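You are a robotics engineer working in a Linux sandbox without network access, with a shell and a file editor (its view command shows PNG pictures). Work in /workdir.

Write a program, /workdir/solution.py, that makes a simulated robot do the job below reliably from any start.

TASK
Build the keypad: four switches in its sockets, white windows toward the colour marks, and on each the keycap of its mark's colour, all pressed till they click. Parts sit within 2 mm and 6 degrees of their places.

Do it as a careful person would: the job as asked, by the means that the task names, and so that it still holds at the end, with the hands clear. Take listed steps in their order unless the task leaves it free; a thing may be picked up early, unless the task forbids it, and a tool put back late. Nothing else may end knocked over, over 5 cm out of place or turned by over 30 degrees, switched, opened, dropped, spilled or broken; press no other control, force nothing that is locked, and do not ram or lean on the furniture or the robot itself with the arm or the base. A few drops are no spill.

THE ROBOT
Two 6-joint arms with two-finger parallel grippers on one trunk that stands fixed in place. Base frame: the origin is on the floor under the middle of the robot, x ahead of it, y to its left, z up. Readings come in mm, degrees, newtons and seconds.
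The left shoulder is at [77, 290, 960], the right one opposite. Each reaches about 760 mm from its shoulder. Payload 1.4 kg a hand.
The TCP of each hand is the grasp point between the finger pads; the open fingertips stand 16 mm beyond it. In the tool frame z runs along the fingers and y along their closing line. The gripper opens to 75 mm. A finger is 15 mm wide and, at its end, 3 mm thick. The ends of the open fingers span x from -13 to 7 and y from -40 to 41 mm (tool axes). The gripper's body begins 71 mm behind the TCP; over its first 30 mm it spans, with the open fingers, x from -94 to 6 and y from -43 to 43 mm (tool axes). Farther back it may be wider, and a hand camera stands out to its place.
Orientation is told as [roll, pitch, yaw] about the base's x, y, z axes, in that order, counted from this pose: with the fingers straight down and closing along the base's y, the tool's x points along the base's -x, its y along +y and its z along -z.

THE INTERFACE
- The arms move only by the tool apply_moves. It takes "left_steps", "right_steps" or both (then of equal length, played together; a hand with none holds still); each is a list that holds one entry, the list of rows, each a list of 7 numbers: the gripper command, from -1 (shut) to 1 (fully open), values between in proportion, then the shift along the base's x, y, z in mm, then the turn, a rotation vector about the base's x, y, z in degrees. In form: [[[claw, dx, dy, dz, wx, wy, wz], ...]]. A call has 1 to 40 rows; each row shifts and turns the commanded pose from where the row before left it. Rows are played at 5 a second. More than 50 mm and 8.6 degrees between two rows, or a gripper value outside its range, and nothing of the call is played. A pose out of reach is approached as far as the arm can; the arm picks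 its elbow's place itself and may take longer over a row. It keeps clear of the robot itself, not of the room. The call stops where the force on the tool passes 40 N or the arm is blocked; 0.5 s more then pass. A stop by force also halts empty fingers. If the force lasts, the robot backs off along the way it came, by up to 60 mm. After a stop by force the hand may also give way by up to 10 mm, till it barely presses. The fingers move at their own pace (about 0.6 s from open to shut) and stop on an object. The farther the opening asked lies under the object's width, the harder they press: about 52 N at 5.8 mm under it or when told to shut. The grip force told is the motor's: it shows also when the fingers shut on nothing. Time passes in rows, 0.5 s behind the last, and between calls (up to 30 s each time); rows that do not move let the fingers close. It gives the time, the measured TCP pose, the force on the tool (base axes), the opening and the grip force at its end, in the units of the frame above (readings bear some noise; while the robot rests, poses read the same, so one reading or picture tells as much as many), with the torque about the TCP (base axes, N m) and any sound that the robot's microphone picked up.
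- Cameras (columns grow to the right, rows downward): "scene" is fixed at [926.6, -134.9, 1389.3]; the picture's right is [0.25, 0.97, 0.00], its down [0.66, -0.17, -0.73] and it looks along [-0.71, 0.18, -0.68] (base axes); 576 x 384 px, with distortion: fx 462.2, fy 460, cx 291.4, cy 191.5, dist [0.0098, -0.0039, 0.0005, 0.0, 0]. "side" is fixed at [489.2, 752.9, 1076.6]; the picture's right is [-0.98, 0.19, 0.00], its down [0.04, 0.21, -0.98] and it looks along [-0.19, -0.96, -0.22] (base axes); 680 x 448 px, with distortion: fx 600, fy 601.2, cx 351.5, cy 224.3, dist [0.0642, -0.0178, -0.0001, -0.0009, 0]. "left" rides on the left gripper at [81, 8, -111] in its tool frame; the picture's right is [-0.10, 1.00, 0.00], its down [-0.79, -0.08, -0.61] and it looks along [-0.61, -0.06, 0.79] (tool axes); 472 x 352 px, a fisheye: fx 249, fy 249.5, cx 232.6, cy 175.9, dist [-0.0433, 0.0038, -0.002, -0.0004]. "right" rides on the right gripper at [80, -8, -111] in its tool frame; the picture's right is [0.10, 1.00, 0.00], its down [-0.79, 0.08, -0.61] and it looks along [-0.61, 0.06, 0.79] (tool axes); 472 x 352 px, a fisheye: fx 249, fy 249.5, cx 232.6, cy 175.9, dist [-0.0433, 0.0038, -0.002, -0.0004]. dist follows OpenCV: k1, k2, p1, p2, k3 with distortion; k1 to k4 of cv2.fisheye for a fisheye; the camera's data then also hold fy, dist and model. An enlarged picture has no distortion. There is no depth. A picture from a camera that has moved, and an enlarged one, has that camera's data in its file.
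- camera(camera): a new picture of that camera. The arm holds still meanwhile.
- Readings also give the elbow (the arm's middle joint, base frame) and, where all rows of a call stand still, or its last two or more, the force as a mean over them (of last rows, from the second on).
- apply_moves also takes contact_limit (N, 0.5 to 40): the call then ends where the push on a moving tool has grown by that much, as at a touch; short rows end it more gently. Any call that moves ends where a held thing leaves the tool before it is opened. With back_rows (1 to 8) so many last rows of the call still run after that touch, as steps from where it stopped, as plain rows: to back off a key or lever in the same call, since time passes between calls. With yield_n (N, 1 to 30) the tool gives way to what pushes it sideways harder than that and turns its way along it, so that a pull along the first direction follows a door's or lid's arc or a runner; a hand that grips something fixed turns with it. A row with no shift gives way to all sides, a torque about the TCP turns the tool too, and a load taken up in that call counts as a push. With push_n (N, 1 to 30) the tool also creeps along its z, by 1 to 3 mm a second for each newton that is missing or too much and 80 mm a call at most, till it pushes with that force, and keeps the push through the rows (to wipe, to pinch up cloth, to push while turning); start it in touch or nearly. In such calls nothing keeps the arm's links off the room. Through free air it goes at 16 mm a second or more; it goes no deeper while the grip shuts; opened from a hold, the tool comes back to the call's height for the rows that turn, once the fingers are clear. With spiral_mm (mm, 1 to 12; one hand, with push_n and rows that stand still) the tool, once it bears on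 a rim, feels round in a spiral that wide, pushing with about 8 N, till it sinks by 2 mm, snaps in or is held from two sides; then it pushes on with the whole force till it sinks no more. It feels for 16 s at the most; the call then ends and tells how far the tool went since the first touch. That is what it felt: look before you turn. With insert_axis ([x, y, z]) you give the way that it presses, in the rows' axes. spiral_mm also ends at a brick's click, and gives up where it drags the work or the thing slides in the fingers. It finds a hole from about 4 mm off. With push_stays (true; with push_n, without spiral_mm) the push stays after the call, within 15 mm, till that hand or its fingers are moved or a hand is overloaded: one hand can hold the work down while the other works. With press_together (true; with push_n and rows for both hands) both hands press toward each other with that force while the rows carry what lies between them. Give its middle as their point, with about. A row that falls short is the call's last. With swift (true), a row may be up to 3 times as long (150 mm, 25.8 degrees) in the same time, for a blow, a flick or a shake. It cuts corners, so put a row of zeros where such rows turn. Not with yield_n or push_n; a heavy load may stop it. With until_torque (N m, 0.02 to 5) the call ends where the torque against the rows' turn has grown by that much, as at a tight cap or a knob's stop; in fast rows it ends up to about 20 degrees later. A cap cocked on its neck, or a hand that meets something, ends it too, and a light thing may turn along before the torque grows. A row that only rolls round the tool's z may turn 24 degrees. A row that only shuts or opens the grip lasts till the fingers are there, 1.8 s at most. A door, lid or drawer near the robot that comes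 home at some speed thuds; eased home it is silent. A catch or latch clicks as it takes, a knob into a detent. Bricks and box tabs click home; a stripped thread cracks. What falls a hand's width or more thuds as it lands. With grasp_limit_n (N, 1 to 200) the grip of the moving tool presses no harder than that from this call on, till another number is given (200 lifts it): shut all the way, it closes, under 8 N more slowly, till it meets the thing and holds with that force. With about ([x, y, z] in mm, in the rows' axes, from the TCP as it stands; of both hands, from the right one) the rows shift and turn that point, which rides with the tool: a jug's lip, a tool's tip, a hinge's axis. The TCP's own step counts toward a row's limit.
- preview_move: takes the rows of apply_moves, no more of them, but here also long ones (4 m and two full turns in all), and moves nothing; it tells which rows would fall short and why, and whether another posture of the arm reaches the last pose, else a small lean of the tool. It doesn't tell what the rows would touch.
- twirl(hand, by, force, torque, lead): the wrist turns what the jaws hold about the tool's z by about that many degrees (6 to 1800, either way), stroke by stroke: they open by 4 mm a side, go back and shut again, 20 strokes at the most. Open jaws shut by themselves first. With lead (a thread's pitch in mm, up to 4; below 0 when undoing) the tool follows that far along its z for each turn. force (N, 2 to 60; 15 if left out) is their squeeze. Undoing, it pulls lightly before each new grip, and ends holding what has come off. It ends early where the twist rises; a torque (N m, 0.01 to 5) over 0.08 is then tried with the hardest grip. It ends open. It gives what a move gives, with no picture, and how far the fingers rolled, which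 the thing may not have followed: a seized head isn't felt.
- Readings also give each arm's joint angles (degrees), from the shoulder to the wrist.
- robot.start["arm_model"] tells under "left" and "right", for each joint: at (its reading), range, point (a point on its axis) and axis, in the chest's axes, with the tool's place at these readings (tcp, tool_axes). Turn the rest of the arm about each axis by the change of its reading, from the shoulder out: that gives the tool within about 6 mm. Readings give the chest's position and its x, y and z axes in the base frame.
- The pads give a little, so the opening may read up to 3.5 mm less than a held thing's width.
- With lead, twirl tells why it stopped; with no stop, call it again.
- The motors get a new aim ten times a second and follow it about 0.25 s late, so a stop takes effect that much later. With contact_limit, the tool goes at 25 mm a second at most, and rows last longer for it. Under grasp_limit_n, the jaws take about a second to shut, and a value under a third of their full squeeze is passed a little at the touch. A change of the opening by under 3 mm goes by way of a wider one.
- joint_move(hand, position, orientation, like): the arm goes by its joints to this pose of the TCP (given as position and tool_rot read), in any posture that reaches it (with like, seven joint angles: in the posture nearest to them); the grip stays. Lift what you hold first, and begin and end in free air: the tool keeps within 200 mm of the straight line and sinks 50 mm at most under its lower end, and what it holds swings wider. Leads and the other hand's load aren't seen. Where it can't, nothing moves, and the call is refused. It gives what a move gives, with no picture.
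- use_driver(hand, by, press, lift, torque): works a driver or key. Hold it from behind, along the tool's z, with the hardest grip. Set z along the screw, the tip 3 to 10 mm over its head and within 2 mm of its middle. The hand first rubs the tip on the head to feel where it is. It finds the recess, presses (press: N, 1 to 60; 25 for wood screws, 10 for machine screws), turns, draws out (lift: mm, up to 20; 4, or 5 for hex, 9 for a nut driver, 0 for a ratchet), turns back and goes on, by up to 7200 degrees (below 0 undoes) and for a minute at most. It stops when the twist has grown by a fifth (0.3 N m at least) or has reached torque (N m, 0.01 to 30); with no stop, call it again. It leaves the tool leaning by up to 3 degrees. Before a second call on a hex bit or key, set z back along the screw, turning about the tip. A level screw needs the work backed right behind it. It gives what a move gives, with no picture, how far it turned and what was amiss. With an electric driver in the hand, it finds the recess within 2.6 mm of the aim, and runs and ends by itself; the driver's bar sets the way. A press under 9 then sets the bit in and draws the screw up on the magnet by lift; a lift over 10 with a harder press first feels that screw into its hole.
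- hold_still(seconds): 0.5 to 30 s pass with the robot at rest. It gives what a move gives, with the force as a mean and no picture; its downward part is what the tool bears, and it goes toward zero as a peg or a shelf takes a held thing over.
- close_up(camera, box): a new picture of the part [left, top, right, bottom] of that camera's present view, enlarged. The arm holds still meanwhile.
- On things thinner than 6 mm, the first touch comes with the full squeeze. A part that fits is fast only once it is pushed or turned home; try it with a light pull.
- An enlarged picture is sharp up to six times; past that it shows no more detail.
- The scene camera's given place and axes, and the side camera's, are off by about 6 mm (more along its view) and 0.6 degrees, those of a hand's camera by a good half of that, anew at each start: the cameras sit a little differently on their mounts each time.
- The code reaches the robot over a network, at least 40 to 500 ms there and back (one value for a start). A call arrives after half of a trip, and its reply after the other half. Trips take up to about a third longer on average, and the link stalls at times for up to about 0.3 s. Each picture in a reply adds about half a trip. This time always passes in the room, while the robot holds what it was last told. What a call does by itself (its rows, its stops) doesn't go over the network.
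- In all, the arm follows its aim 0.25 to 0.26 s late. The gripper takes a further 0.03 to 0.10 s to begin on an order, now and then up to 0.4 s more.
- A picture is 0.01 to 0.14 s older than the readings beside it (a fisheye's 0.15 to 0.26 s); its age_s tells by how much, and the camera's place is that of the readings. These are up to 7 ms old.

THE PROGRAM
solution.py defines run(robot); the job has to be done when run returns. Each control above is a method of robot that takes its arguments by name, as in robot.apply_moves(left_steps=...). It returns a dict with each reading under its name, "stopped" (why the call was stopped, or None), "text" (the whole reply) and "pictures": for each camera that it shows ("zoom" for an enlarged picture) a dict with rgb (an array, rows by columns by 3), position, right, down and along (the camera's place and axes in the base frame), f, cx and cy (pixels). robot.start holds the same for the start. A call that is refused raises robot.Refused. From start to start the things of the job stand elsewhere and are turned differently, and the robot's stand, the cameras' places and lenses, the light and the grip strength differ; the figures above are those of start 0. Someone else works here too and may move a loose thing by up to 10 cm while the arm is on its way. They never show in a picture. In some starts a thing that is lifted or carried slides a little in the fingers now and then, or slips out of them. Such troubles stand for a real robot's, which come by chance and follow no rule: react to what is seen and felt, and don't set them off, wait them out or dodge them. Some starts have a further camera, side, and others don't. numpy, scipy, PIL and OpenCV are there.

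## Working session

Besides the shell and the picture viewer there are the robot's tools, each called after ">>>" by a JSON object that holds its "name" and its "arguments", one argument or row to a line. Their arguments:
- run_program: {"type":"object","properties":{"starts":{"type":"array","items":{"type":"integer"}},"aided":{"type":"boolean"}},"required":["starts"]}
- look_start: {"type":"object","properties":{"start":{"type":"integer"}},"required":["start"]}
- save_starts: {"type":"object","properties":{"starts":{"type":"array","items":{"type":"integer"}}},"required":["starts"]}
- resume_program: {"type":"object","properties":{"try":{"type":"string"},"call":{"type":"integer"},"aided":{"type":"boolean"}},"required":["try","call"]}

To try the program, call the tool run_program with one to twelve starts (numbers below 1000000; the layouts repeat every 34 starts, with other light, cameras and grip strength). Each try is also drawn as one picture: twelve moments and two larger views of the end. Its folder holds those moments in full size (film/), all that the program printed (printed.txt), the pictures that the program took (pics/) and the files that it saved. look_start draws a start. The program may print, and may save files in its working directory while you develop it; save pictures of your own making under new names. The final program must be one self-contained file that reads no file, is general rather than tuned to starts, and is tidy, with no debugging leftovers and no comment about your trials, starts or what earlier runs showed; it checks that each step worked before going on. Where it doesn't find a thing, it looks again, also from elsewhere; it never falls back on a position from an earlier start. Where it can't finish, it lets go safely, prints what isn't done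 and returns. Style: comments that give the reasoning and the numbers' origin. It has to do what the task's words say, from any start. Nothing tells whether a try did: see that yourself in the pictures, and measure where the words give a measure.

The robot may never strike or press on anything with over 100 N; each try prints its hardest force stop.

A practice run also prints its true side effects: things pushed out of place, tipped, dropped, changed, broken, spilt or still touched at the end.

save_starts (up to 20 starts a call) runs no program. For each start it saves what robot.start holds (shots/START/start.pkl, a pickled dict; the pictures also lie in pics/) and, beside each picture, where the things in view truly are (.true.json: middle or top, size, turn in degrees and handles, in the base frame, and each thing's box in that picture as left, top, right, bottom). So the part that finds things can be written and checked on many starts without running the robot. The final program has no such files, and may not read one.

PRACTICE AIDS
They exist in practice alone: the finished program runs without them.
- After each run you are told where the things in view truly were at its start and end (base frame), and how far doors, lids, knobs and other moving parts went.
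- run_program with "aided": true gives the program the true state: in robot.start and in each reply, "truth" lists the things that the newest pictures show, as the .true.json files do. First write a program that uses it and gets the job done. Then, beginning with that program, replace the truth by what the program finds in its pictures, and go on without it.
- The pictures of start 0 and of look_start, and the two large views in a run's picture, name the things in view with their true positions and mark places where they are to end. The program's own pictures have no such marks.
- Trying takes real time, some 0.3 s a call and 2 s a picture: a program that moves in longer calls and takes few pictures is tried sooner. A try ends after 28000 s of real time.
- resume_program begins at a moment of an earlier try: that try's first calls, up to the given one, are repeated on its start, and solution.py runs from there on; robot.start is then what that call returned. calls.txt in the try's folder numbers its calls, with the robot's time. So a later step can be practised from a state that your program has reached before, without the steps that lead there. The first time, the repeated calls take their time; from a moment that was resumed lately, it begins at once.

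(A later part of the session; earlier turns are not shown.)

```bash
                top = apply(part.pose, part.kind.points)[:, 2].max() - self.calibration.table
                heights[near] = np.maximum(heights[near], top)
        return heights

    def free_spots(self, part):
        """Up to 20 places between the part and the case where it can be put down."""
        free = self.bare | (norm(self.grid - place(part.pose)[:2], axis=-1) < 24) & ~self.clutter
        room = cv2.distanceTransform((free & (self.heights(part) == 0)).astype(np.uint8), cv2.DIST_L2, 3) * self.CELL
        hull = cv2.convexHull(np.array(self.footholds, np.float32))
        spots = np.array([spot for spot in self.grid[::10, ::10].reshape(-1, 2) if room[self.cells(spot)] > 20
                          and cv2.pointPolygonTest(hull, spot.astype(float).tolist(), False) >= 0]).reshape(-1, 2)
        detour = norm(spots - place(part.pose)[:2], axis=1) + norm(spots - place(self.case)[:2], axis=1)
        return spots[np.argsort(detour - 8 * np.minimum(room[self.cells(spots)], 36))[:20]]

    def spot_case(self, picture):
        """The likeliest pose of the case: four coloured marks in a row, parted by grey, with the sockets beside."""
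        _, features, visible = self.from_above(picture, CASE_HEIGHT)
        labels = self.classify(features, visible)

        def share(*colours):
            return cv2.blur(np.isin(labels, colours).astype(np.float32), (3, 3))

        grey, filled = share("case", "window", "table"), share("housing", "stem", *HUES)
        marks = [share(hue) for hue in self.marks] if self.marks else [share(*HUES)] * 4
        groups = [[(mark, x, MARK_Y) for mark, x in zip(marks, KEY_X)],
                  [(filled, x, SOCKET_Y) for x in KEY_X],
                  [(grey, x, MARK_Y) for x in (-41, -19, 0, 19, 41)]]
        best, pose = 0.25, None
        for angle in range(0, 360, 6):
            rotation = turn(z=angle)
            scores = np.prod([np.mean([np.roll(shares, -np.round(rotation[:2, :2] @ [x, y] / self.CELL).astype(int), (0, 1))
                                       for shares, x, y in group], axis=0) for group in groups], axis=0)
            if scores.max() > best:
                best = scores.max()
                pose = shift(*self.grid.reshape(-1, 2)[scores.argmax()], self.calibration.table + CASE_HEIGHT) @ rotation
        return pose

    def spot_parts(self, picture, kind):
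        """Places where the picture shows a blot of a part's colour and size, the likeliest first."""
        pixels, features, visible = self.from_above(picture, 7)
        blots = np.isin(self.classify(features, visible), kind.colours)
        if blots.any():
            keypad = picture.labels(placed(self.keypad(), self.case), pixels[blots])
            blots[blots] = ~np.isin(keypad, kind.colours + ("socket",) * (kind is SWITCH))
        blots = blots.astype(np.float32)
        scores = cv2.filter2D(blots, -1, disc(8 / self.CELL)) - 2 * cv2.filter2D(blots, -1, disc(21 / self.CELL, 16 / self.CELL))
        places = []
        while scores.max() > 0.35 and len(places) < 6:
            places.append(self.grid.reshape(-1, 2)[scores.argmax()])
            scores[norm(self.grid - places[-1], axis=-1) < 16] = 0
        return places

    def identify(self, picture, kind, spot, reach, without=None):
        """The pose of a part of this kind that lies near the spot, upright or not; or None."""
        floor = self.calibration.table + CASE_HEIGHT * self.on_case(spot)
        others = self.scene(without)
        best, pose = 0, None
        for tilts in (kind.rests[:1], kind.rests[1:]):
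            rotations = [turn(z=yaw) @ turn(y=angle) @ turn(z=side) for angle in tilts for side in kind.sides
                         for yaw in range(0, 360 if angle % 180 else 90, 15)]
            guesses = picture.slide(kind.solids, [kind.resting(*spot, floor, rotation) for rotation in rotations], reach, others)
            for score, guess in guesses[:4 if pose is None and len(tilts) == 1 else 10]:
                lean = 1 if tilt(guess) < 1 else 4
                seen = picture.fit(kind.solids, guess, [5, 5, 4, lean, lean, 8], others)
                merit = seen.share + 0.5 * picture.slide(kind.solids, [seen.pose], 0, others)[0][0] - 0.04 * (lean > 1)
                if seen.share > 0.62 and merit > max(best, 0.85):
                    best, pose = merit, seen.pose
            if best > 1.15 and kind is SWITCH:  # plainly upright; a cap's outline is much the same on its back
                break
        return pose

E
cat > 6_plan.py <<'E'

# --------------------------------------------------------------------------------- planning
# The wrists turn by less than a circle and the table's far side is reached only with the
# fingers pitched outward. So not every part can go straight from where it lies to its seat:
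# some are put down once, turned, and a switch that lies on its side is righted in steps.

PITCHES = (-26, 46)  # beyond these the gripper's body or the camera comes within 20 mm of the table
HOVER = 30           # the fingertips then pass well over the top of any part
SLACK = 10           # how much wider than the part the fingers open
EXTRA_STEP = 6       # the cost of putting a part down on the way, in the units of effort()


@dataclass
class Step:
    cost: float
    part: Part
    arm: Arm
    grasp: np.ndarray   # the hand's pose in the part's frame
    target: np.ndarray  # where the part is to go
    key: int            # the socket that this is, or None for a place on the table


def pitch_of(poses):
    return np.degrees(np.arctan2(poses[..., 2, 0], poses[..., 2, 2]))


def fingertip(pitch, height):
    """The hand's pose with its fingertips' lowest edge at that height, on the z axis when it is pitched far."""
    forward = 5 * np.clip(pitch / 30, -1, 1)
    lowest = min(np.sin(np.radians(pitch)) * (np.array([-5.6, 6.2]) + forward))
    return shift(z=height - lowest) @ turn(y=-pitch) @ shift(x=forward)


def grasps_for(part):
    """Grasps on two opposite sides; those far from upright serve only to right a part."""
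    kind = part.kind
    upright = [fingertip(pitch, kind.tips) for pitch in range(PITCHES[0] + 1, PITCHES[1], 5)]
    lying = [shift(z=kind.middle) @ turn(y=-pitch) @ shift(z=-2 * (kind is SWITCH))
             for pitch in range(PITCHES[1] + 4, 360 + PITCHES[0], 5) if tilt(part.pose) > 15]
    return np.array([turn(z=side) @ grasp for side in (0, 90, 180, 270) for grasp in upright + lying])


def effort(arm, hands, bench, heights=None, opening=0):
    """A cost for working at each of these hand poses: for strain, for pitch, and for what is in the fingers' way."""
    pitch = pitch_of(hands)
    costs = np.full(pitch.shape, np.inf)
    usable = (abs(hands[..., 2, 1]) < 0.2) & (pitch > PITCHES[0] - 2) & (pitch < PITCHES[1] + 2)
    hands, pitch = hands[usable], pitch[usable]
    cost = np.maximum(arm.strain(hands), arm.strain(shift(z=HOVER) @ hands)) + (pitch / np.where(pitch > 0, 30, 15)) ** 2
    if heights is not None:
        probes = [(x, side * (opening / 2 + y), z) for z in (0, 6, 12, 20) for x in np.linspace(-6, 6 + z, 4)
                  for y in (1, 4.5 + 0.18 * z) for side in (1, -1)]
        body = [(x, y, z) for x, z in ((-95, 116), (-70, 110), (50, 87), (94, 87)) for y in (-25, 0, 25)]
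        reachable = np.isfinite(cost)
        points = apply(hands[reachable], probes + body) - [0, 0, bench.calibration.table]
        overlap = np.clip(heights[bench.cells(points)] - points[..., 2], 0, 6)
        cost[reachable] += overlap[:, :len(probes)].sum(1) / 6 + overlap[:, len(probes):].sum(1)
    costs[usable] = cost
    return costs


def stations(part, bench):
    """Poses in which the part could be put down on the table."""
    kind, up = part.kind, part.pose[2, :3]
    side = 90 * np.round(np.degrees(np.arctan2(up[1], -up[0])) / 90)  # turn(y=tilt) @ turn(z=side) lies as it does
    tilts = [angle for angle in kind.releases if angle < tilt(part.pose) + 10]
    rotations = [kind.resting(0, 0, bench.calibration.table, turn(z=yaw) @ turn(y=angle) @ turn(z=side))
                 for angle in tilts for yaw in range(0, 360, 15 if len(tilts) == 1 else 30)]
    return np.array([shift(*spot) @ rotation for spot in bench.free_spots(part) for rotation in rotations]).reshape(-1, 4, 4)


def plan(part, keys, arms, bench):
    """The first step of the easiest way for the part into one of these keys, or None."""
    kind, grasps = part.kind, grasps_for(part)
    seats = [(key, bench.case @ shift(KEY_X[key], SOCKET_Y, kind.seat) @ turn(z=angle))
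             for key in keys for angle in range(0, 360, 90 * len(kind.sides))]
    goals = np.array([pose for _, pose in seats])
    heights = bench.heights(part)

    def efforts(poses, heights):  # indexed by pose, arm and grasp
        return np.stack([effort(arm, poses[:, None] @ grasps, bench, heights, kind.width + SLACK) for arm in arms], 1)

    # Seating is the finest work, so it counts most. Only across the row is there room for the fingers.
    across = abs((goals[:, None] @ grasps)[..., :3, 1] @ bench.case[:3, 1]) > 0.9
    finish = np.where(across[:, None], 2.5 * efforts(goals, None), np.inf)
    begin = efforts(part.pose[None], heights)[0]
    targets, arrive = goals, finish
    if (begin + finish).min() > EXTRA_STEP:
        between = stations(part, bench)
        touch = efforts(between, heights)
        targets = np.concatenate([goals, between])
        for _ in range(4 if len(between) else 0):  # each round allows one more put-down
            onward = (touch + arrive.min(0)).min((1, 2))
            arrive = np.concatenate([finish, touch + onward[:, None, None] + EXTRA_STEP])
    costs = begin + arrive
    target, arm, grasp = np.unravel_index(costs.argmin(), costs.shape)
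    if np.isfinite(costs.min()):
        return Step(costs.min(), part, arms[arm], grasps[grasp], targets[target], seats[target][0] if target < len(seats) else None)
    return None

E
cat > 7_job.py <<'E'

# -------------------------------------------------------------------------------------- job

def box_round(point, half, height=0):
    return point + np.array(list(product((-half, half), (-half, half), (-height, height))))


class Job:
    # Middles of wide views, each about 340 mm across, that together cover the arms' reach.
    VIEWS = ((430, 150), (280, 170), (590, 170), (430, -90), (280, -90), (590, -90))
    MORE_VIEWS = ((500, 320), (350, 330), (360, 30), (520, 30), (660, 40), (500, -220), (330, -220))
    SETBACKS = 25  # three for each part: past that, trying on is unlikely to help

    def __init__(self, robot):
        self.calibration = Calibration()
        self.arms = [Arm(robot, name, self.calibration) for name in ("left", "right")]
        self.bench = Bench(self.calibration)
        self.out = list(self.arms)  # the arms that are not parked
        self.held = None            # the arm, the part in it, and the part's pose in the hand's frame

    def use(self, arm):
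        for other in self.out:
            if other is not arm:
                other.park()
        self.out = [arm]
        return arm

    def wanted(self):
        """The kinds of part still to be seated, each with its socket."""
        done = [(part.kind, int(abs(KEY_X - part.pose[0, 3]).argmin())) for part in self.bench.seated]
        pairs = [(SWITCH, key) for key in range(4)] + [(CAPS[hue], key) for key, hue in enumerate(self.bench.marks)]
        return [pair for pair in pairs if pair not in done]

    # ---- finding things

    def wide_views(self, first=None):
        """Wide pictures of the table, each with its arm; later rounds look from other sides."""
        for swing, middles in ((0, self.VIEWS), (45, self.MORE_VIEWS + self.VIEWS), (-45, self.VIEWS)):
            for x, y in ([] if first is None else [first]) + list(middles):
                target = np.array([x, y, self.calibration.table])
                arm = self.arms[y < 30 and 1 or 0]
                pose = arm.viewpoint(target, 300, swing)
                if pose is not None:
                    self.use(arm).travel(pose)
                    arm.set_opening(75)
                    picture = arm.look(box_round(target, 150))
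                    arm.tint = picture.tint
                    yield arm, picture

    def see_case(self, arm, reach, key=None):
        """Measure the case afresh, where it lies within reach of its known place; a reach of 0 follows it closely."""
        bench, solids = self.bench, self.bench.keypad()
        if key is None:
            frame = apply(bench.case, ring(44 + reach / 2, 20 + reach / 2, 0))
        else:  # the key with its neighbours' marks, and the part above it
            frame = apply(bench.case, np.clip(ring(28, 20, 0, x=KEY_X[key], y=2), -44, 44))
            frame = np.vstack([frame, apply(bench.case, [[KEY_X[key], SOCKET_Y, 22]]), apply(arm.pose, ring(10, 10, 6))])
        picture = arm.look(frame)
        held = placed(self.held[1].kind.solids, arm.pose @ self.held[2]) if self.held else []
        if reach:
            start = picture.slide(solids[1:], [bench.case], reach, held)[0][1]
            seen = picture.fit(solids, bench.case, [10, 10, 10, 3, 3, 8], held, start, reaches=(16, 12, 8, 6, 4, 3, 2, 2))
        else:
            seen = picture.fit(solids, bench.case, [2, 2, 1, 0.4, 0.4, 1], held, reaches=(16, 10, 6, 4, 3, 2, 2))
            if seen.share < 0.65:
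                return self.see_case(arm, 10, key)
        if seen.share < 0.6:
            raise Setback("the case is not where it was")
        bench.case = seen.pose
        return picture, seen

    def calibrate(self, arm, seen):
        """Learn from a view of the case. That shifts the hand's believed pose, and the case's with it."""
        relative = inv(arm.pose) @ seen.pose
        self.calibration.learn(arm, seen)
        self.bench.case = arm.pose @ relative

    def find_case(self):
        bench = self.bench
        for arm, picture in self.wide_views(None if bench.case is None else place(bench.case)[:2]):
            guess = bench.spot_case(picture)
            if guess is None:
                continue
            marks = bench.marks
            if marks is None:
                patches = [apply(guess, ring(3, 2, 0, x=x, y=MARK_Y)) for x in KEY_X]
                features = colour_features(picture.sample(picture.project(np.array(patches))).mean(1))
                marks = [min(HUES, key=lambda hue: mismatch(feature, hue)) for feature in features]
            if len(set(marks)) < 4:
                continue
            bench.case, bench.case_solids = guess, case_shape(marks)
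            try:
                seen = self.see_case(arm, 8)[1]
            except Setback:
                continue
            self.calibration.loosen_case(100)
            self.calibrate(arm, seen)
            bench.marks = marks
            bench.footholds += list(apply(bench.case, ring(45, 20, 0))[:, :2])
            return
        raise Setback("the case is nowhere to be seen")

    def prepare(self, arm):
        """Get to know an arm: where its camera sits, and how it errs in several postures over the case."""
        for swing in (0, 50, -50):
            pose = arm.viewpoint(place(self.bench.case), 190, swing)
            if pose is not None:
                self.use(arm).travel(pose)
                arm.set_opening(50)
                if arm.mount is arm.given_mount:
                    arm.find_fingertips()
                self.calibrate(arm, self.see_case(arm, 25)[1])

    def survey(self, first=None):
        """Look over the table till all parts that are still wanted have been found."""
        bench = self.bench
        kinds = [kind for kind, _ in self.wanted()]

        def missing():
            return [kind for kind in dict.fromkeys(kinds) if kinds.count(kind) > sum(part.kind is kind for part in bench.loose)]

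        for arm, picture in self.wide_views(first):
            for kind in missing():
                for spot in bench.spot_parts(picture, kind):
                    if kind in missing() and not any(norm(place(part.pose)[:2] - spot) < 16 for part in bench.loose):
                        close = arm.look(box_round(np.r_[spot, self.calibration.table + 8], 22))
                        pose = bench.identify(close, kind, spot, 8)
                        if pose is not None and not any(norm(place(part.pose) - place(pose)) < 12 for part in bench.loose):
                            bench.loose.append(Part(kind, pose))
                            bench.footholds.append(place(pose)[:2])
            bench.chart(picture)
            if not missing():
                return
        print("Not found:", ", ".join(kind.name for kind in missing()))

    def see_part(self, arm, part, reach):
        """Measure a loose part afresh. If it is not there, it is struck from the list."""
        bench, solids = self.bench, part.kind.solids
        picture = arm.look(box_round(place(part.pose), 10 + reach, 6))
        others = bench.scene(part)
        score, start = picture.slide(solids, [part.pose], reach, others)[0]
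        lean = 0.6 if tilt(part.pose) < 5 else 3
        expected = part.pose if lean > 1 else shift(*place(part.pose)) @ turn(z=heading(part.pose))
        seen = picture.fit(solids, expected, [reach, reach, 1 + reach / 5, lean, lean, 4], others, start)
        pose = seen.pose if seen.share > 0.68 and score > 0.4 else bench.identify(picture, part.kind, place(part.pose)[:2], reach, part)
        if pose is None:
            bench.loose.remove(part)
            raise Setback(f"the {part.kind.name} is not where it was")
        part.pose = pose

    def see_held(self, picture, others=()):
        """Measure the held part's pose in the hand."""
        arm, part, hold = self.held
        solids, expected = part.kind.solids, arm.pose @ hold
        # The fingers hide too much of it to tell its distance well, so that is kept unless it has slid.
        seen = picture.fit(solids, expected, [0.7, 0.7, 0.15, 1, 1, 1], others, axes=picture.pose)
        if seen.share < 0.55 or norm(place(seen.pose) - place(expected)) > 1.2:
            swings = [arm.pose @ turn(y=angle) @ hold for angle in (0, -10, 10, -20, 20, -35, 35)]
            fits = [picture.fit(solids, guess, [2, 2, 1.5, 5, 5, 5], others, axes=picture.pose)
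                    for _, guess in picture.slide(solids, swings, 6, others)[:3]]
            seen = max(fits + [seen], key=lambda fit: fit.share)
        if seen.share < 0.45:
            raise Setback(f"the {part.kind.name} is not seen between the fingers")
        self.held = arm, part, inv(arm.pose) @ seen.pose
        return seen.pose

    # ---- handling parts

    def pick(self, step):
        arm, part, kind = self.use(step.arm), step.part, step.part.kind
        planned = part.pose
        arm.travel(shift(z=HOVER) @ planned @ step.grasp)
        arm.set_opening(kind.width + SLACK)
        self.see_part(arm, part, 14)
        change = gap(planned, part.pose)
        if norm(change[:2]) > 12 or norm(change[3:]) > 12:
            raise Setback(f"the {kind.name} lies otherwise than it did")
        arm.stroke(shift(z=14) @ part.pose @ step.grasp)
        self.see_part(arm, part, 4)
        miss = gap(arm.pose, part.pose @ step.grasp)
        for _ in range(4):
            arm.stroke(nudge(arm.pose, miss * [0.6, 0.6, 1, 0.6, 0.6, 0.6]))
            self.see_part(arm, part, 3)
            miss = gap(arm.pose, part.pose @ step.grasp)
            if norm(miss[:2]) < 1.5 and abs(miss[2]) < 1.2:
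                break
            arm.rise(12)
            miss[2] = 0.6 * miss[2] - 12
        else:
            raise Setback(f"the fingers do not get round the {kind.name}")
        arm.set_opening(0)
        if not kind.width - 3.5 < arm.opening < kind.width + 1:  # the pads give by up to 3.5 mm
            raise Setback(f"the fingers shut to {arm.opening:.1f} mm on the {kind.name}")
        # The pads have squared the part and brought it midway between them.
        hold = inv(arm.pose) @ part.pose
        hold[1, 3] = 0
        closing = hold[:3, abs(hold[1, :3]).argmax()]
        hold = nudge(hold, np.r_[0, 0, 0, np.degrees(np.cross(closing, [0, np.sign(closing[1]), 0]))])
        self.bench.loose.remove(part)
        self.held = arm, part, hold
        arm.rise(HOVER, rest=2)
        self.see_held(arm.look(box_round(place(arm.pose @ hold), 13, 6)), self.bench.scene())

    def let_go(self):
        arm, part, _ = self.held
        arm.set_opening(part.kind.width + SLACK - 3)
        self.held = None

    def put_down(self, target):
        arm, part, hold = self.held
        arm.travel(shift(z=HOVER) @ target @ inv(hold))
        picture = arm.look(np.vstack([box_round(place(target), 28), box_round(place(arm.pose), 10)]))
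        self.see_held(picture)
        hold = self.held[2]
        picture.fingers += placed(part.kind.solids, arm.pose @ hold)
        bare, visible = self.bench.chart(picture)
        near = norm(self.bench.grid - place(target)[:2], axis=-1) < 16
        if (near & visible & ~bare).sum() > 0.25 * near.sum():
            self.bench.bare[near] = False
            raise Setback("something lies where the part was to be put down")
        arm.stroke(shift(z=6) @ target @ inv(hold))
        # The table has taken the part when the hand no longer follows its aim downward.
        height, lag = place(arm.pose)[2], 0
        for sunk in range(2, 17, 2):
            arm.rise(-2)
            lag = sunk - (height - place(arm.pose)[2])
            if lag > 2.5 and sunk >= 6:
                break
        part.pose = shift(*place(arm.pose @ hold)[:2] - place(target)[:2]) @ target
        self.let_go()
        self.bench.loose.append(part)
        arm.rise(HOVER + lag, rest=2)
        self.see_part(arm, part, 14)

    def insert(self, step):
        """Lower the held part into its place and let go of it there."""
        (arm, part, hold), bench, kind = self.held, self.bench, step.part.kind
        quarter = 90 * np.round((heading(step.target) - heading(bench.case)) / 90)
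        seat = shift(KEY_X[step.key], SOCKET_Y, kind.seat) @ turn(z=quarter)
        clicks = arm.clicks

        def measure(reach):
            picture, seen = self.see_case(arm, reach, step.key)
            pose = self.see_held(picture, placed(bench.keypad(), bench.case))
            miss = gap(pose, bench.case @ seat)
            if reach:
                self.calibrate(arm, seen)
            return miss

        def lower(miss, height, gain):
            part_pose = nudge(arm.pose @ self.held[2], miss * [gain, gain, 1, 0.7, 0.7, 0.7] + [0, 0, height, 0, 0, 0])
            goal = part_pose @ inv(self.held[2])
            if arm.joints.margin(goal) < -1:
                raise Setback(f"the {kind.name} cannot be seated as it is held")
            arm.stroke(goal)

        rim = kind.rim - kind.seat
        arm.travel(bench.case @ shift(z=rim + 20) @ seat @ inv(hold))
        miss = measure(12)
        for _ in range(3):  # a large error is put right while still well above
            lower(miss, rim + 11, 1)
            miss = measure(0)
            if norm(miss[:2]) < 2 and norm(miss[3:]) < 2:
                break
            arm.rise(9)
            miss[2] -= 9
        # Each stroke's miss is part chance, so only a share of it is made up in the next.
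        lower(miss, rim + 3.5, 0.6)
        miss = measure(0)
        along = arm.pose[:3, 0] * [1, 1, 0]  # the camera judges distance least well, so later tries probe along it
        for probe in (0, 0, 0, 1, -1.5, 2, -2):
            lower(miss + np.r_[probe * along, 0, 0, 0] / 0.6, -2, 0.6 if probe or arm.clicks else 0.45)
            if arm.clicks > clicks:
                break
            miss = measure(0)
            if -miss[2] < rim - 1.3 and norm(miss[:2]) < 2.5:
                break
            pressed = 2 - miss[2]
            arm.rise(pressed + 10)
            miss[2] -= 10
        else:
            raise Setback(f"the {kind.name} does not go in")
        part.pose = bench.case @ seat
        self.let_go()
        bench.loose.append(part)
        self.calibration.loosen_case(2)
        self.press(arm, part, seat, step.key, clicks)

    def press(self, arm, part, seat, key, clicks):
        """Press a part that stands in its place with the shut fingertips till it clicks, and see that it is home."""
        bench, kind = self.bench, part.kind
        top = kind.points[:, 2].max()
        hand = inv(bench.case) @ arm.pose
        finger = shift(*place(seat)) @ turn(z=heading(hand)) @ fingertip(np.clip(pitch_of(hand), 0, 45), top)

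        def inspect():
            picture, _ = self.see_case(arm, 0, key)
            seen = picture.fit(kind.solids, bench.case @ shift(z=0.5) @ seat, [0.7, 0.7, 2, 2, 2, 3], bench.scene(part),
                               reaches=(12, 8, 6, 4, 3, 2, 2))
            part.pose = seen.pose
            error = gap(bench.case @ seat, seen.pose)
            return seen.share > 0.55 and norm(error[:2]) < 2 and norm(error[3:]) < 8, error[2]

        arm.rise(top + 18, rest=3)
        for limit in (20, 28, 34):  # newtons; the arm stops by itself at 40
            in_place, height = inspect()
            if arm.clicks > clicks:
                break
            if not in_place or height > kind.rim - kind.seat - 1:
                raise Setback(f"the {kind.name} does not stand right in its place")
            arm.set_opening(0)
            arm.stroke(bench.case @ shift(z=4) @ finger)
            idle, sunk = arm.force[2], 0
            while arm.clicks == clicks and arm.force[2] - idle < limit and sunk < 8 + 1.3 * limit:
                arm.rise(-3, stride=3)
                sunk += 3
            arm.rise(sunk + 10)
            arm.set_opening(kind.width + SLACK)
        if arm.clicks == clicks:
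            raise Setback(f"the {kind.name} does not click")
        bench.loose.remove(part)
        bench.seated.append(Part(kind, seat))

    # ---- the whole job

    def next_step(self):
        """The easiest step for any part whose turn it is: all switches come before the caps."""
        wanted = self.wanted()
        wanted = [pair for pair in wanted if pair[0] is SWITCH] or wanted
        steps = [plan(part, keys, self.arms, self.bench) for part in self.bench.loose
                 for keys in [[key for kind, key in wanted if kind is part.kind]] if keys]
        steps = [step for step in steps if step]
        if not steps:
            raise Setback("no part that is wanted lies within reach")
        return min(steps, key=lambda step: step.cost)

    def work(self):
        self.find_case()
        for arm in sorted(self.arms, key=lambda arm: arm not in self.out):
            self.prepare(arm)
        self.survey()
        while self.wanted():
            step = self.next_step()
            self.pick(step)
            if step.key is None:
                self.put_down(step.target)
            else:
                self.insert(step)
        for arm in self.out:
            arm.park()


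def run(robot):
    Job(robot).work()
E
cd ../dev; cat > trace.py <<'E'
def _wrap(cls,name,after=None,before=None):
    f=getattr(cls,name)
    def g(self,*a,**k):
        if before: before(self,*a,**k)
        r=f(self,*a,**k)
        if after: after(r,self,*a,**k)
        return r
    setattr(cls,name,g)
def _v(x): return ' '.join('%.1f'%v for v in x)
def _p(M): return '(%.0f %.0f %.1f h%.0f t%.0f)'%(*place(M),heading(M),tilt(M))
_fits=[]; _OV=[True]
def _fit(r,p,solids,expected,slack,others=(),*a,**k): _fits.append((p,solids,r,others))
_wrap(Picture,'fit',_fit)
def _best(tag,n=1,pose=None):
    F=[f for f in _fits if f[0] is _fits[-1][0]] if _fits else []
    if pose is not None: F=[f for f in F if f[2].pose is pose] or F
    if not F: return -1
    p,so,r,oth=F[-1]
    if _OV[0]: overlay(p,[(so,r.pose)],tag,oth)
    return r.share
_wrap(Arm,'find_fingertips',lambda r,a:dbg('fingertips',a.name,r,'%.2f'%max(f[2].share for f in _fits[-4:]),_v(gap(a.given_mount,a.mount))))
_wrap(Bench,'spot_case',lambda r,b,p:dbg('spot_case',r is not None and _p(r)))
def _idb(*a,**k): _fits.clear()
_wrap(Bench,'identify',lambda r,b,p,kind,spot,*a:dbg('identify',kind.name,_v(spot),r is not None and _p(r),'%.2f'%_best('id',pose=r)),_idb)
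_c=[None]
def _scb(j,arm,reach,key=None): _c[0]=j.bench.case
def _sc(r,j,arm,reach,key=None):
    s=_best('case')
    if reach or s<.75: dbg('case',arm.name,'%.2f'%s,_v(gap(_c[0],j.bench.case)))
_wrap(Job,'see_case',_sc,_scb)
def _spb(j,arm,part,reach): _c[0]=part.pose
_wrap(Job,'see_part',lambda r,j,arm,part,reach:dbg(' part','%.2f'%_best('part',pose=part.pose),_v(gap(_c[0],part.pose)),'| miss',_v(gap(arm.pose,part.pose@j._step.grasp)[:3])),_spb)
def _shb(j,p,o=()): _c[0]=j.held[2]
def _sh(r,j,p,o=()):
    e=gap(j._step.target if j._step.key is None else j.bench.case@shift(KEY_X[j._step.key],SOCKET_Y,j._step.part.kind.seat)@turn(z=90*np.round((heading(j._step.target)-heading(j.bench.case))/90)),r); R=j.bench.case[:3,:3]
    dbg(' held','%.2f'%_best('held',pose=r),_v(gap(_c[0],j.held[2])),'| at',_v(np.r_[e[:3]@R,e[3:]@R]) if norm(e[:2])<15 else '','F%.0f'%j.held[0].force[2])
_wrap(Job,'see_held',_sh,_shb)
def _ns(r,j):
    j._step=r; H=r.part.pose@r.grasp; H2=r.target@r.grasp
    dbg('STEP',r.part.kind.name,_p(r.part.pose),r.arm.name,'pitch %.0f>%.0f'%(pitch_of(H),pitch_of(H2)),'key',r.key,_p(r.target),'cost %.1f'%r.cost,'t%.0f'%r.arm.reply['clock'])
_wrap(Job,'next_step',_ns)
_wrap(Arm,'set_opening',lambda r,a,mm:mm==0 and a.opening>3 and dbg(' grip',a.opening))
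def _prs(r,j,arm,part,seat,key,clicks):
    e=gap(j.bench.case@seat,part.pose); R=j.bench.case[:3,:3]; dbg('SEATED',part.kind.name,key,'%.2f'%_best('seat'),_v(np.r_[e[:3]@R,e[3:]@R]),'Fmax %.0f'%_F[0]); _F[0]=0
_wrap(Job,'press',_prs)
_F=[0]
def _tk(r,a,reply): _F[0]=max(_F[0],a.force[2])
_wrap(Arm,'take',_tk)
_si=Setback.__init__
def _sb(s,m): Exception.__init__(s,m); dbg('SETBACK',m,'%.2f'%_best('fail'))
Setback.__init__=_sb
_run=run
def run(robot):
    r=Rec(robot)
    try: _run(r)
    except Exception: dbg(traceback.format_exc()); print('CRASH')
    finally: r.save()
E
python3 build.py rec.py trace.py; cat > t.py <<'E'
from lib import *
import json,time,os
def pic(f,tint=TABLE_TINT):
    d=json.load(open(f+'.json')); d['rgb']=cv2.imread(f+'.png')[:,:,::-1]
    C=shift(*d['position']); C[:3,:3]=Rotation.from_matrix(np.transpose([d[k] for k in('right','down','along')])).as_matrix(); return d,C
ims=[]
for s in (2,4,5,8,9,11,17,33):
    f=sorted(glob.glob(f'../runs/008_start{s}/pics/*zoom.png'))[-1][:-4]; d,C=pic(f)
    F=type('F',(),{})(); F.start=start(s); cal=Calibration(); a=Arm(F,'left',cal); a.reading=C@inv(a.given_mount)
    p=Picture(d,a.pose@a.mount,placed(finger_shape(75),a.pose),TABLE_TINT); b=Bench(cal); t0=time.time()
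    g=b.spot_case(p); t=lay[s][0]; print(s,'case',None if g is None else (place(g)[:2],heading(g)),t['centre'][:2],t['yaw']+180,'%.1fs'%(time.time()-t0))
    b.case=g if g is not None else shift(*t['centre'])@shift(z=9)@turn(z=t['yaw']+180); b.case_solids=case_shape(HUES)
    im=np.clip(p.image*[170,125,110],0,255).astype(np.uint8)
    for k in [SWITCH]+list(CAPS.values()):
        for sp in b.spot_parts(p,k): cv2.circle(im,tuple(p.project([[*sp,757]])[0].astype(int).tolist()),14,[min(255,200*c) for c in COLOURS[k.colours[0]]],2)
    bare,vis=b.chart(p); ims+=[im,np.dstack([b.clutter*255,b.bare*160,vis*80]).astype(np.uint8)[:,:]]
mont(ims,6,330)
E
python3 t.py
```

```text
1341 lines
2 case (array([468.,  10.]), np.float64(144.0)) [464.0, 18.0] 143.0 0.1s
4 case (array([458.,  38.]), np.float64(59.99999999999999)) [488.0, 37.0] 69.0 0.1s
5 case (array([440.,   8.]), np.float64(78.0)) [444.0, 7.0] 76.0 0.1s
8 case (array([426.,  62.]), np.float64(-41.99999999999999)) [466.0, -99.0] 60.0 0.1s
9 case (array([440., -10.]), np.float64(-84.00000000000003)) [516.0, 49.0] 100.0 0.1s
11 case (array([502., -78.]), np.float64(84.0)) [489.0, -80.0] 88.0 0.1s
17 case (array([582.,  56.]), np.float64(-114.0)) [575.0, 37.0] 252.0 0.1s
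33 case (array([514., 126.]), np.float64(132.0)) [497.0, 51.0] 135.0 0.1s
```

View /workdir/v/m.png

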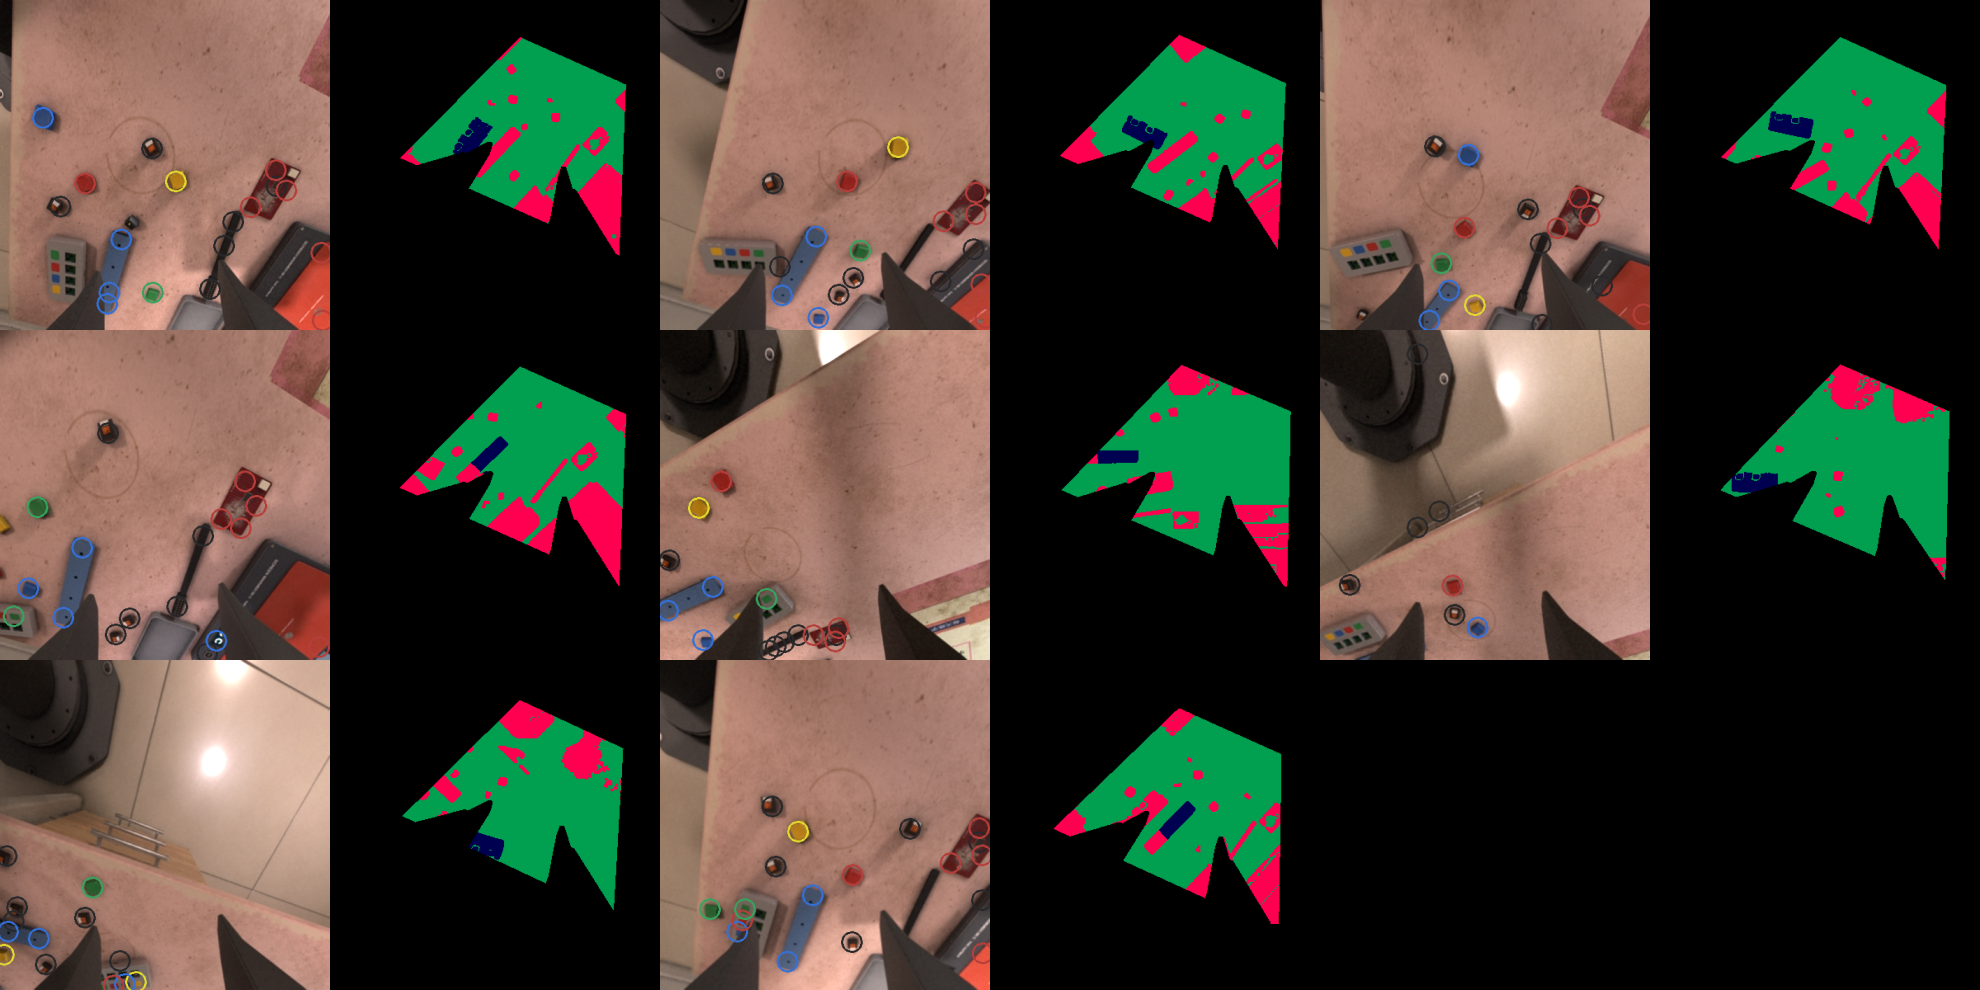

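```bash
cd /workdir; ls; ls src dev runs; wc -l src/*; cat src/1_pose.py src/2_shapes.py
```

```text
dev
pics
runs
shots
solution.py
src
start0
tab.py
tab2.py
v
dev:
build.py
c1.py
c2.py
c3.py
c4.py
c5.py
c6.py
c7.py
capfit.pkl
casefit.pkl
core0.py
e1.py
e2.py
e3.py
e4.py
e5.py
e6.py
e7.py
e8.py
e9.py
fing.pkl
fr.py
kin.py
lay.pkl
lib.py
mk.sh
mont.py
rec.py
swfit.pkl
t.py
theta.pkl
trace.py
vis0.py
xlib.py
xlib2.py
xp.py

runs:
002_start1
004_start0
005_start0
006_start0
007_start0
007_start2
007_start5
007_start9
008_start11
008_start17
008_start2
008_start33
008_start4
008_start5
008_start8
008_start9
009_start9
010_start9
011_start9
012_start9
013_start9

src:
1_pose.py
2_shapes.py
3_picture.py
4_arm.py
5_bench.py
6_plan.py
7_job.py
   66 src/1_pose.py
  114 src/2_shapes.py
  212 src/3_picture.py
  263 src/4_arm.py
  147 src/5_bench.py
  100 src/6_plan.py
  354 src/7_job.py
 1256 total
"""Build the keypad: four switches into the sockets, then the four keycaps onto them.

The arms' readings are off by millimetres and degrees, more than a socket allows. So every
grasp and every insertion is steered by the camera on the hand: models of the fingers, the
part and the case are fitted to the edges in enlarged pictures, and the hand moves by the
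difference. Units are millimetres, degrees and newtons; a pose is a 4 x 4 matrix.
"""
from dataclasses import dataclass
from itertools import product

import cv2
import numpy as np
from numpy.linalg import inv, norm
from scipy.ndimage import gaussian_filter1d
from scipy.spatial import ConvexHull
from scipy.spatial.transform import Rotation


class Setback(Exception):
    """A step did not work; the message says what was seen or felt."""


# ------------------------------------------------------------------------------------ poses

def shift(x=0.0, y=0.0, z=0.0):
    pose = np.eye(4)
    pose[:3, 3] = x, y, z
    return pose


def turn(x=0.0, y=0.0, z=0.0):
    """The pose that turns by a rotation vector."""
    pose = np.eye(4)
    pose[:3, :3] = cv2.Rodrigues(np.radians([x, y, z]))[0]
    return pose


def place(pose):
    return pose[..., :3, 3]


def apply(pose, points):
    """Carry rows of points through a pose, or through a whole stack of poses."""
    return np.asarray(points, float) @ pose[..., :3, :3].swapaxes(-1, -2) + pose[..., None, :3, 3]


def nudge(pose, step):
    """Shift a pose by step[:3] and turn it about its own origin by step[3:], in outer axes."""
    moved = turn(*step[3:]) @ pose
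    moved[:3, 3] = place(pose) + step[:3]
    return moved


def gap(start, end):
    """The step with which nudge() takes one pose to the other."""
    rotation = Rotation.from_matrix(end[:3, :3] @ start[:3, :3].T)
    return np.r_[place(end) - place(start), np.degrees(rotation.as_rotvec())]


def heading(pose):
    return np.degrees(np.arctan2(pose[1, 0], pose[0, 0]))


def tilt(pose):
    return np.degrees(np.arccos(np.clip(pose[..., 2, 2], -1, 1)))


# ----------------------------------------------------------------------------------- shapes
# Switches, caps and sockets are of the common MX kind. Sizes that this does not settle, and
# those of the fingers, were measured in enlarged pictures.

class Solid:
    """A convex piece of one colour."""

    def __init__(self, colour, *corners):
        self.colour = colour
        self.points = np.vstack(corners).astype(float)
        self.planes = np.unique(ConvexHull(self.points).equations.round(5), axis=0)


def ring(half_x, half_y, z, radius=0.0, x=0.0, y=0.0):
    """Points round a level rectangle with rounded corners."""
    angles = np.radians(np.add.outer([0, 90, 180, 270], [0, 30, 60, 90] if radius else [45]).ravel())
    corners = np.repeat([[1, 1], [-1, 1], [-1, -1], [1, -1]], len(angles) // 4, axis=0)
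    flat = corners * [half_x - radius, half_y - radius] + radius * np.c_[np.cos(angles), np.sin(angles)]
    return np.c_[flat + [x, y], np.full(len(angles), z)]


def patch(colour, half_x, half_y, radius, x, y):
    return Solid(colour, ring(half_x, half_y, 0, radius, x, y), ring(half_x, half_y, 0.01, radius, x, y))


def placed(solids, pose):
    return [(solid, pose) for solid in solids]


HUES = ("yellow", "blue", "red", "green")

# The case's origin is the middle of its top; x runs along the row, y toward the marks.
CASE_HEIGHT = 18.0
KEY_X = (np.arange(4) - 1.5) * 19.05
SOCKET_Y, MARK_Y = -6.68, 13.77


def case_shape(marks):
    solids = [Solid("case", ring(49.6, 23.6, 0, 4), ring(50, 24, -0.4, 4), ring(50, 24, -17, 4))]
    for x, colour in zip(KEY_X, marks):
        solids += [patch("socket", 7.04, 7.04, 0, x, SOCKET_Y), patch(colour, 7.04, 5.52, 2, x, MARK_Y)]
    return solids


# A switch's origin is under its flange, which ends on the case's top; its window faces +y.
SWITCH_SHAPE = [
    Solid("housing", ring(5.85, 5.85, -5, 0.5), ring(6.85, 6.85, -4, 0.8), ring(6.85, 6.85, 0, 0.8)),
    Solid("housing", ring(7.78, 7.78, 0, 0.8), ring(7.78, 7.78, 1.1, 0.8)),
    Solid("housing", ring(7.09, 7.09, 1, 1), ring(7.02, 7.02, 4.46, 1), ring(6.24, 6.24, 6.6, 1)),
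    Solid("housing", ring(1.2, 1.2, -8.2, 1.2), ring(1.95, 1.95, -7.3, 1.95), ring(1.95, 1.95, -5, 1.95)),
    Solid("window", ring(4.1, 1.78, 6.68, y=5.4), ring(4.1, 0.1, 2.69, y=7.08)),
    Solid("stem", ring(3.55, 2.63, 6.6), ring(3.55, 2.63, 6.92)),
    Solid("stem", ring(2.05, 0.6, 6.92), ring(2.05, 0.6, 10.33)),
    Solid("stem", ring(0.6, 2.05, 6.92), ring(0.6, 2.05, 10.33)),
]


def cap_shape(colour):
    """A cap's origin is the middle of its lower rim."""
    return [Solid(colour, ring(9, 9, 0, 1), ring(8.87, 8.87, 4.33, 1.25), ring(8.05, 8.05, 8.85, 1.5))]


# The hand's own frame has its origin between the fingertips and z up along the fingers, which
# close along y. The camera stands out toward -x, the fingers widen toward +x.
TOOL_IN_HAND = shift(z=16) @ turn(y=180)


def finger_shape(opening):
    """The lower 32 mm of both fingers, and above them a rough bound of what else they hide."""
    sections = [(0, -4.6, 5, 2.44, 0.3), (0.4, -5.6, 6.2, 3.09, 1), (1.6, -6, 7.8, 3.34, 1.24), (32, -6, 36, 8.74, 1.24)]
    blade = [(x, y, z) for z, front, back, thick, r in sections
             for x, y in ((back, 1.2), (back, thick), (front, 1.2), (front, thick - r),
                          (front + 0.3 * r, thick - 0.3 * r), (front + r, thick))]
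    pad = [(x, y, z) for y in (0, 1.3) for x, z in ((-5.1, 0.4), (6, 0.4), (32.5, 32), (-5.1, 32))]
    root = [(x, y, z) for z, back, thick in ((28, 34, 9.4), (76, 94, 34)) for x in (-7, back) for y in (-1, thick)]
    return [Solid(colour, (np.array(points) + [0, opening / 2, 0]) * [1, side, 1])
            for side in (1, -1) for colour, points in (("finger", blade), ("finger", pad), ("hidden", root))]


@dataclass(eq=False)
class Kind:
    """A sort of part. Heights are those of its origin, or counted from it."""
    name: str
    colours: tuple  # by which it is spotted
    solids: list
    width: float    # between the fingers
    tips: float     # how low the fingertips reach on it when it is upright
    middle: float   # where they take it when it is not
    seat: float     # height over the case's top when home
    rim: float      # the same when it has missed and stands on top
    rests: tuple    # tilts at which it can lie on the table
    releases: tuple  # tilts at which it may be let go on the way to righting it
    sides: tuple    # headings at which it looks different

    def __post_init__(self):
        self.points = np.vstack([solid.points for solid in self.solids])

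    def resting(self, x, y, z, rotation):
        """Its pose when it lies at (x, y), turned so, on a surface at height z."""
        return shift(x, y, z - apply(rotation, self.points)[:, 2].min()) @ rotation


SWITCH = Kind("switch", ("housing", "stem"), SWITCH_SHAPE, width=15.6, tips=-1.8, middle=0.5, seat=0, rim=5,
              rests=(0, 35, 78, 103, 142, 180), releases=(0, 35, 78, 103), sides=(0, 90, 180, 270))
CAPS = {hue: Kind(hue + " keycap", (hue,), cap_shape(hue), width=18, tips=1.6, middle=5, seat=6.5, rim=10.3,
                  rests=(0, 93, 180), releases=(0, 40, 105), sides=(0,)) for hue in HUES}


@dataclass(eq=False)
class Part:
    kind: Kind
    pose: np.ndarray
```

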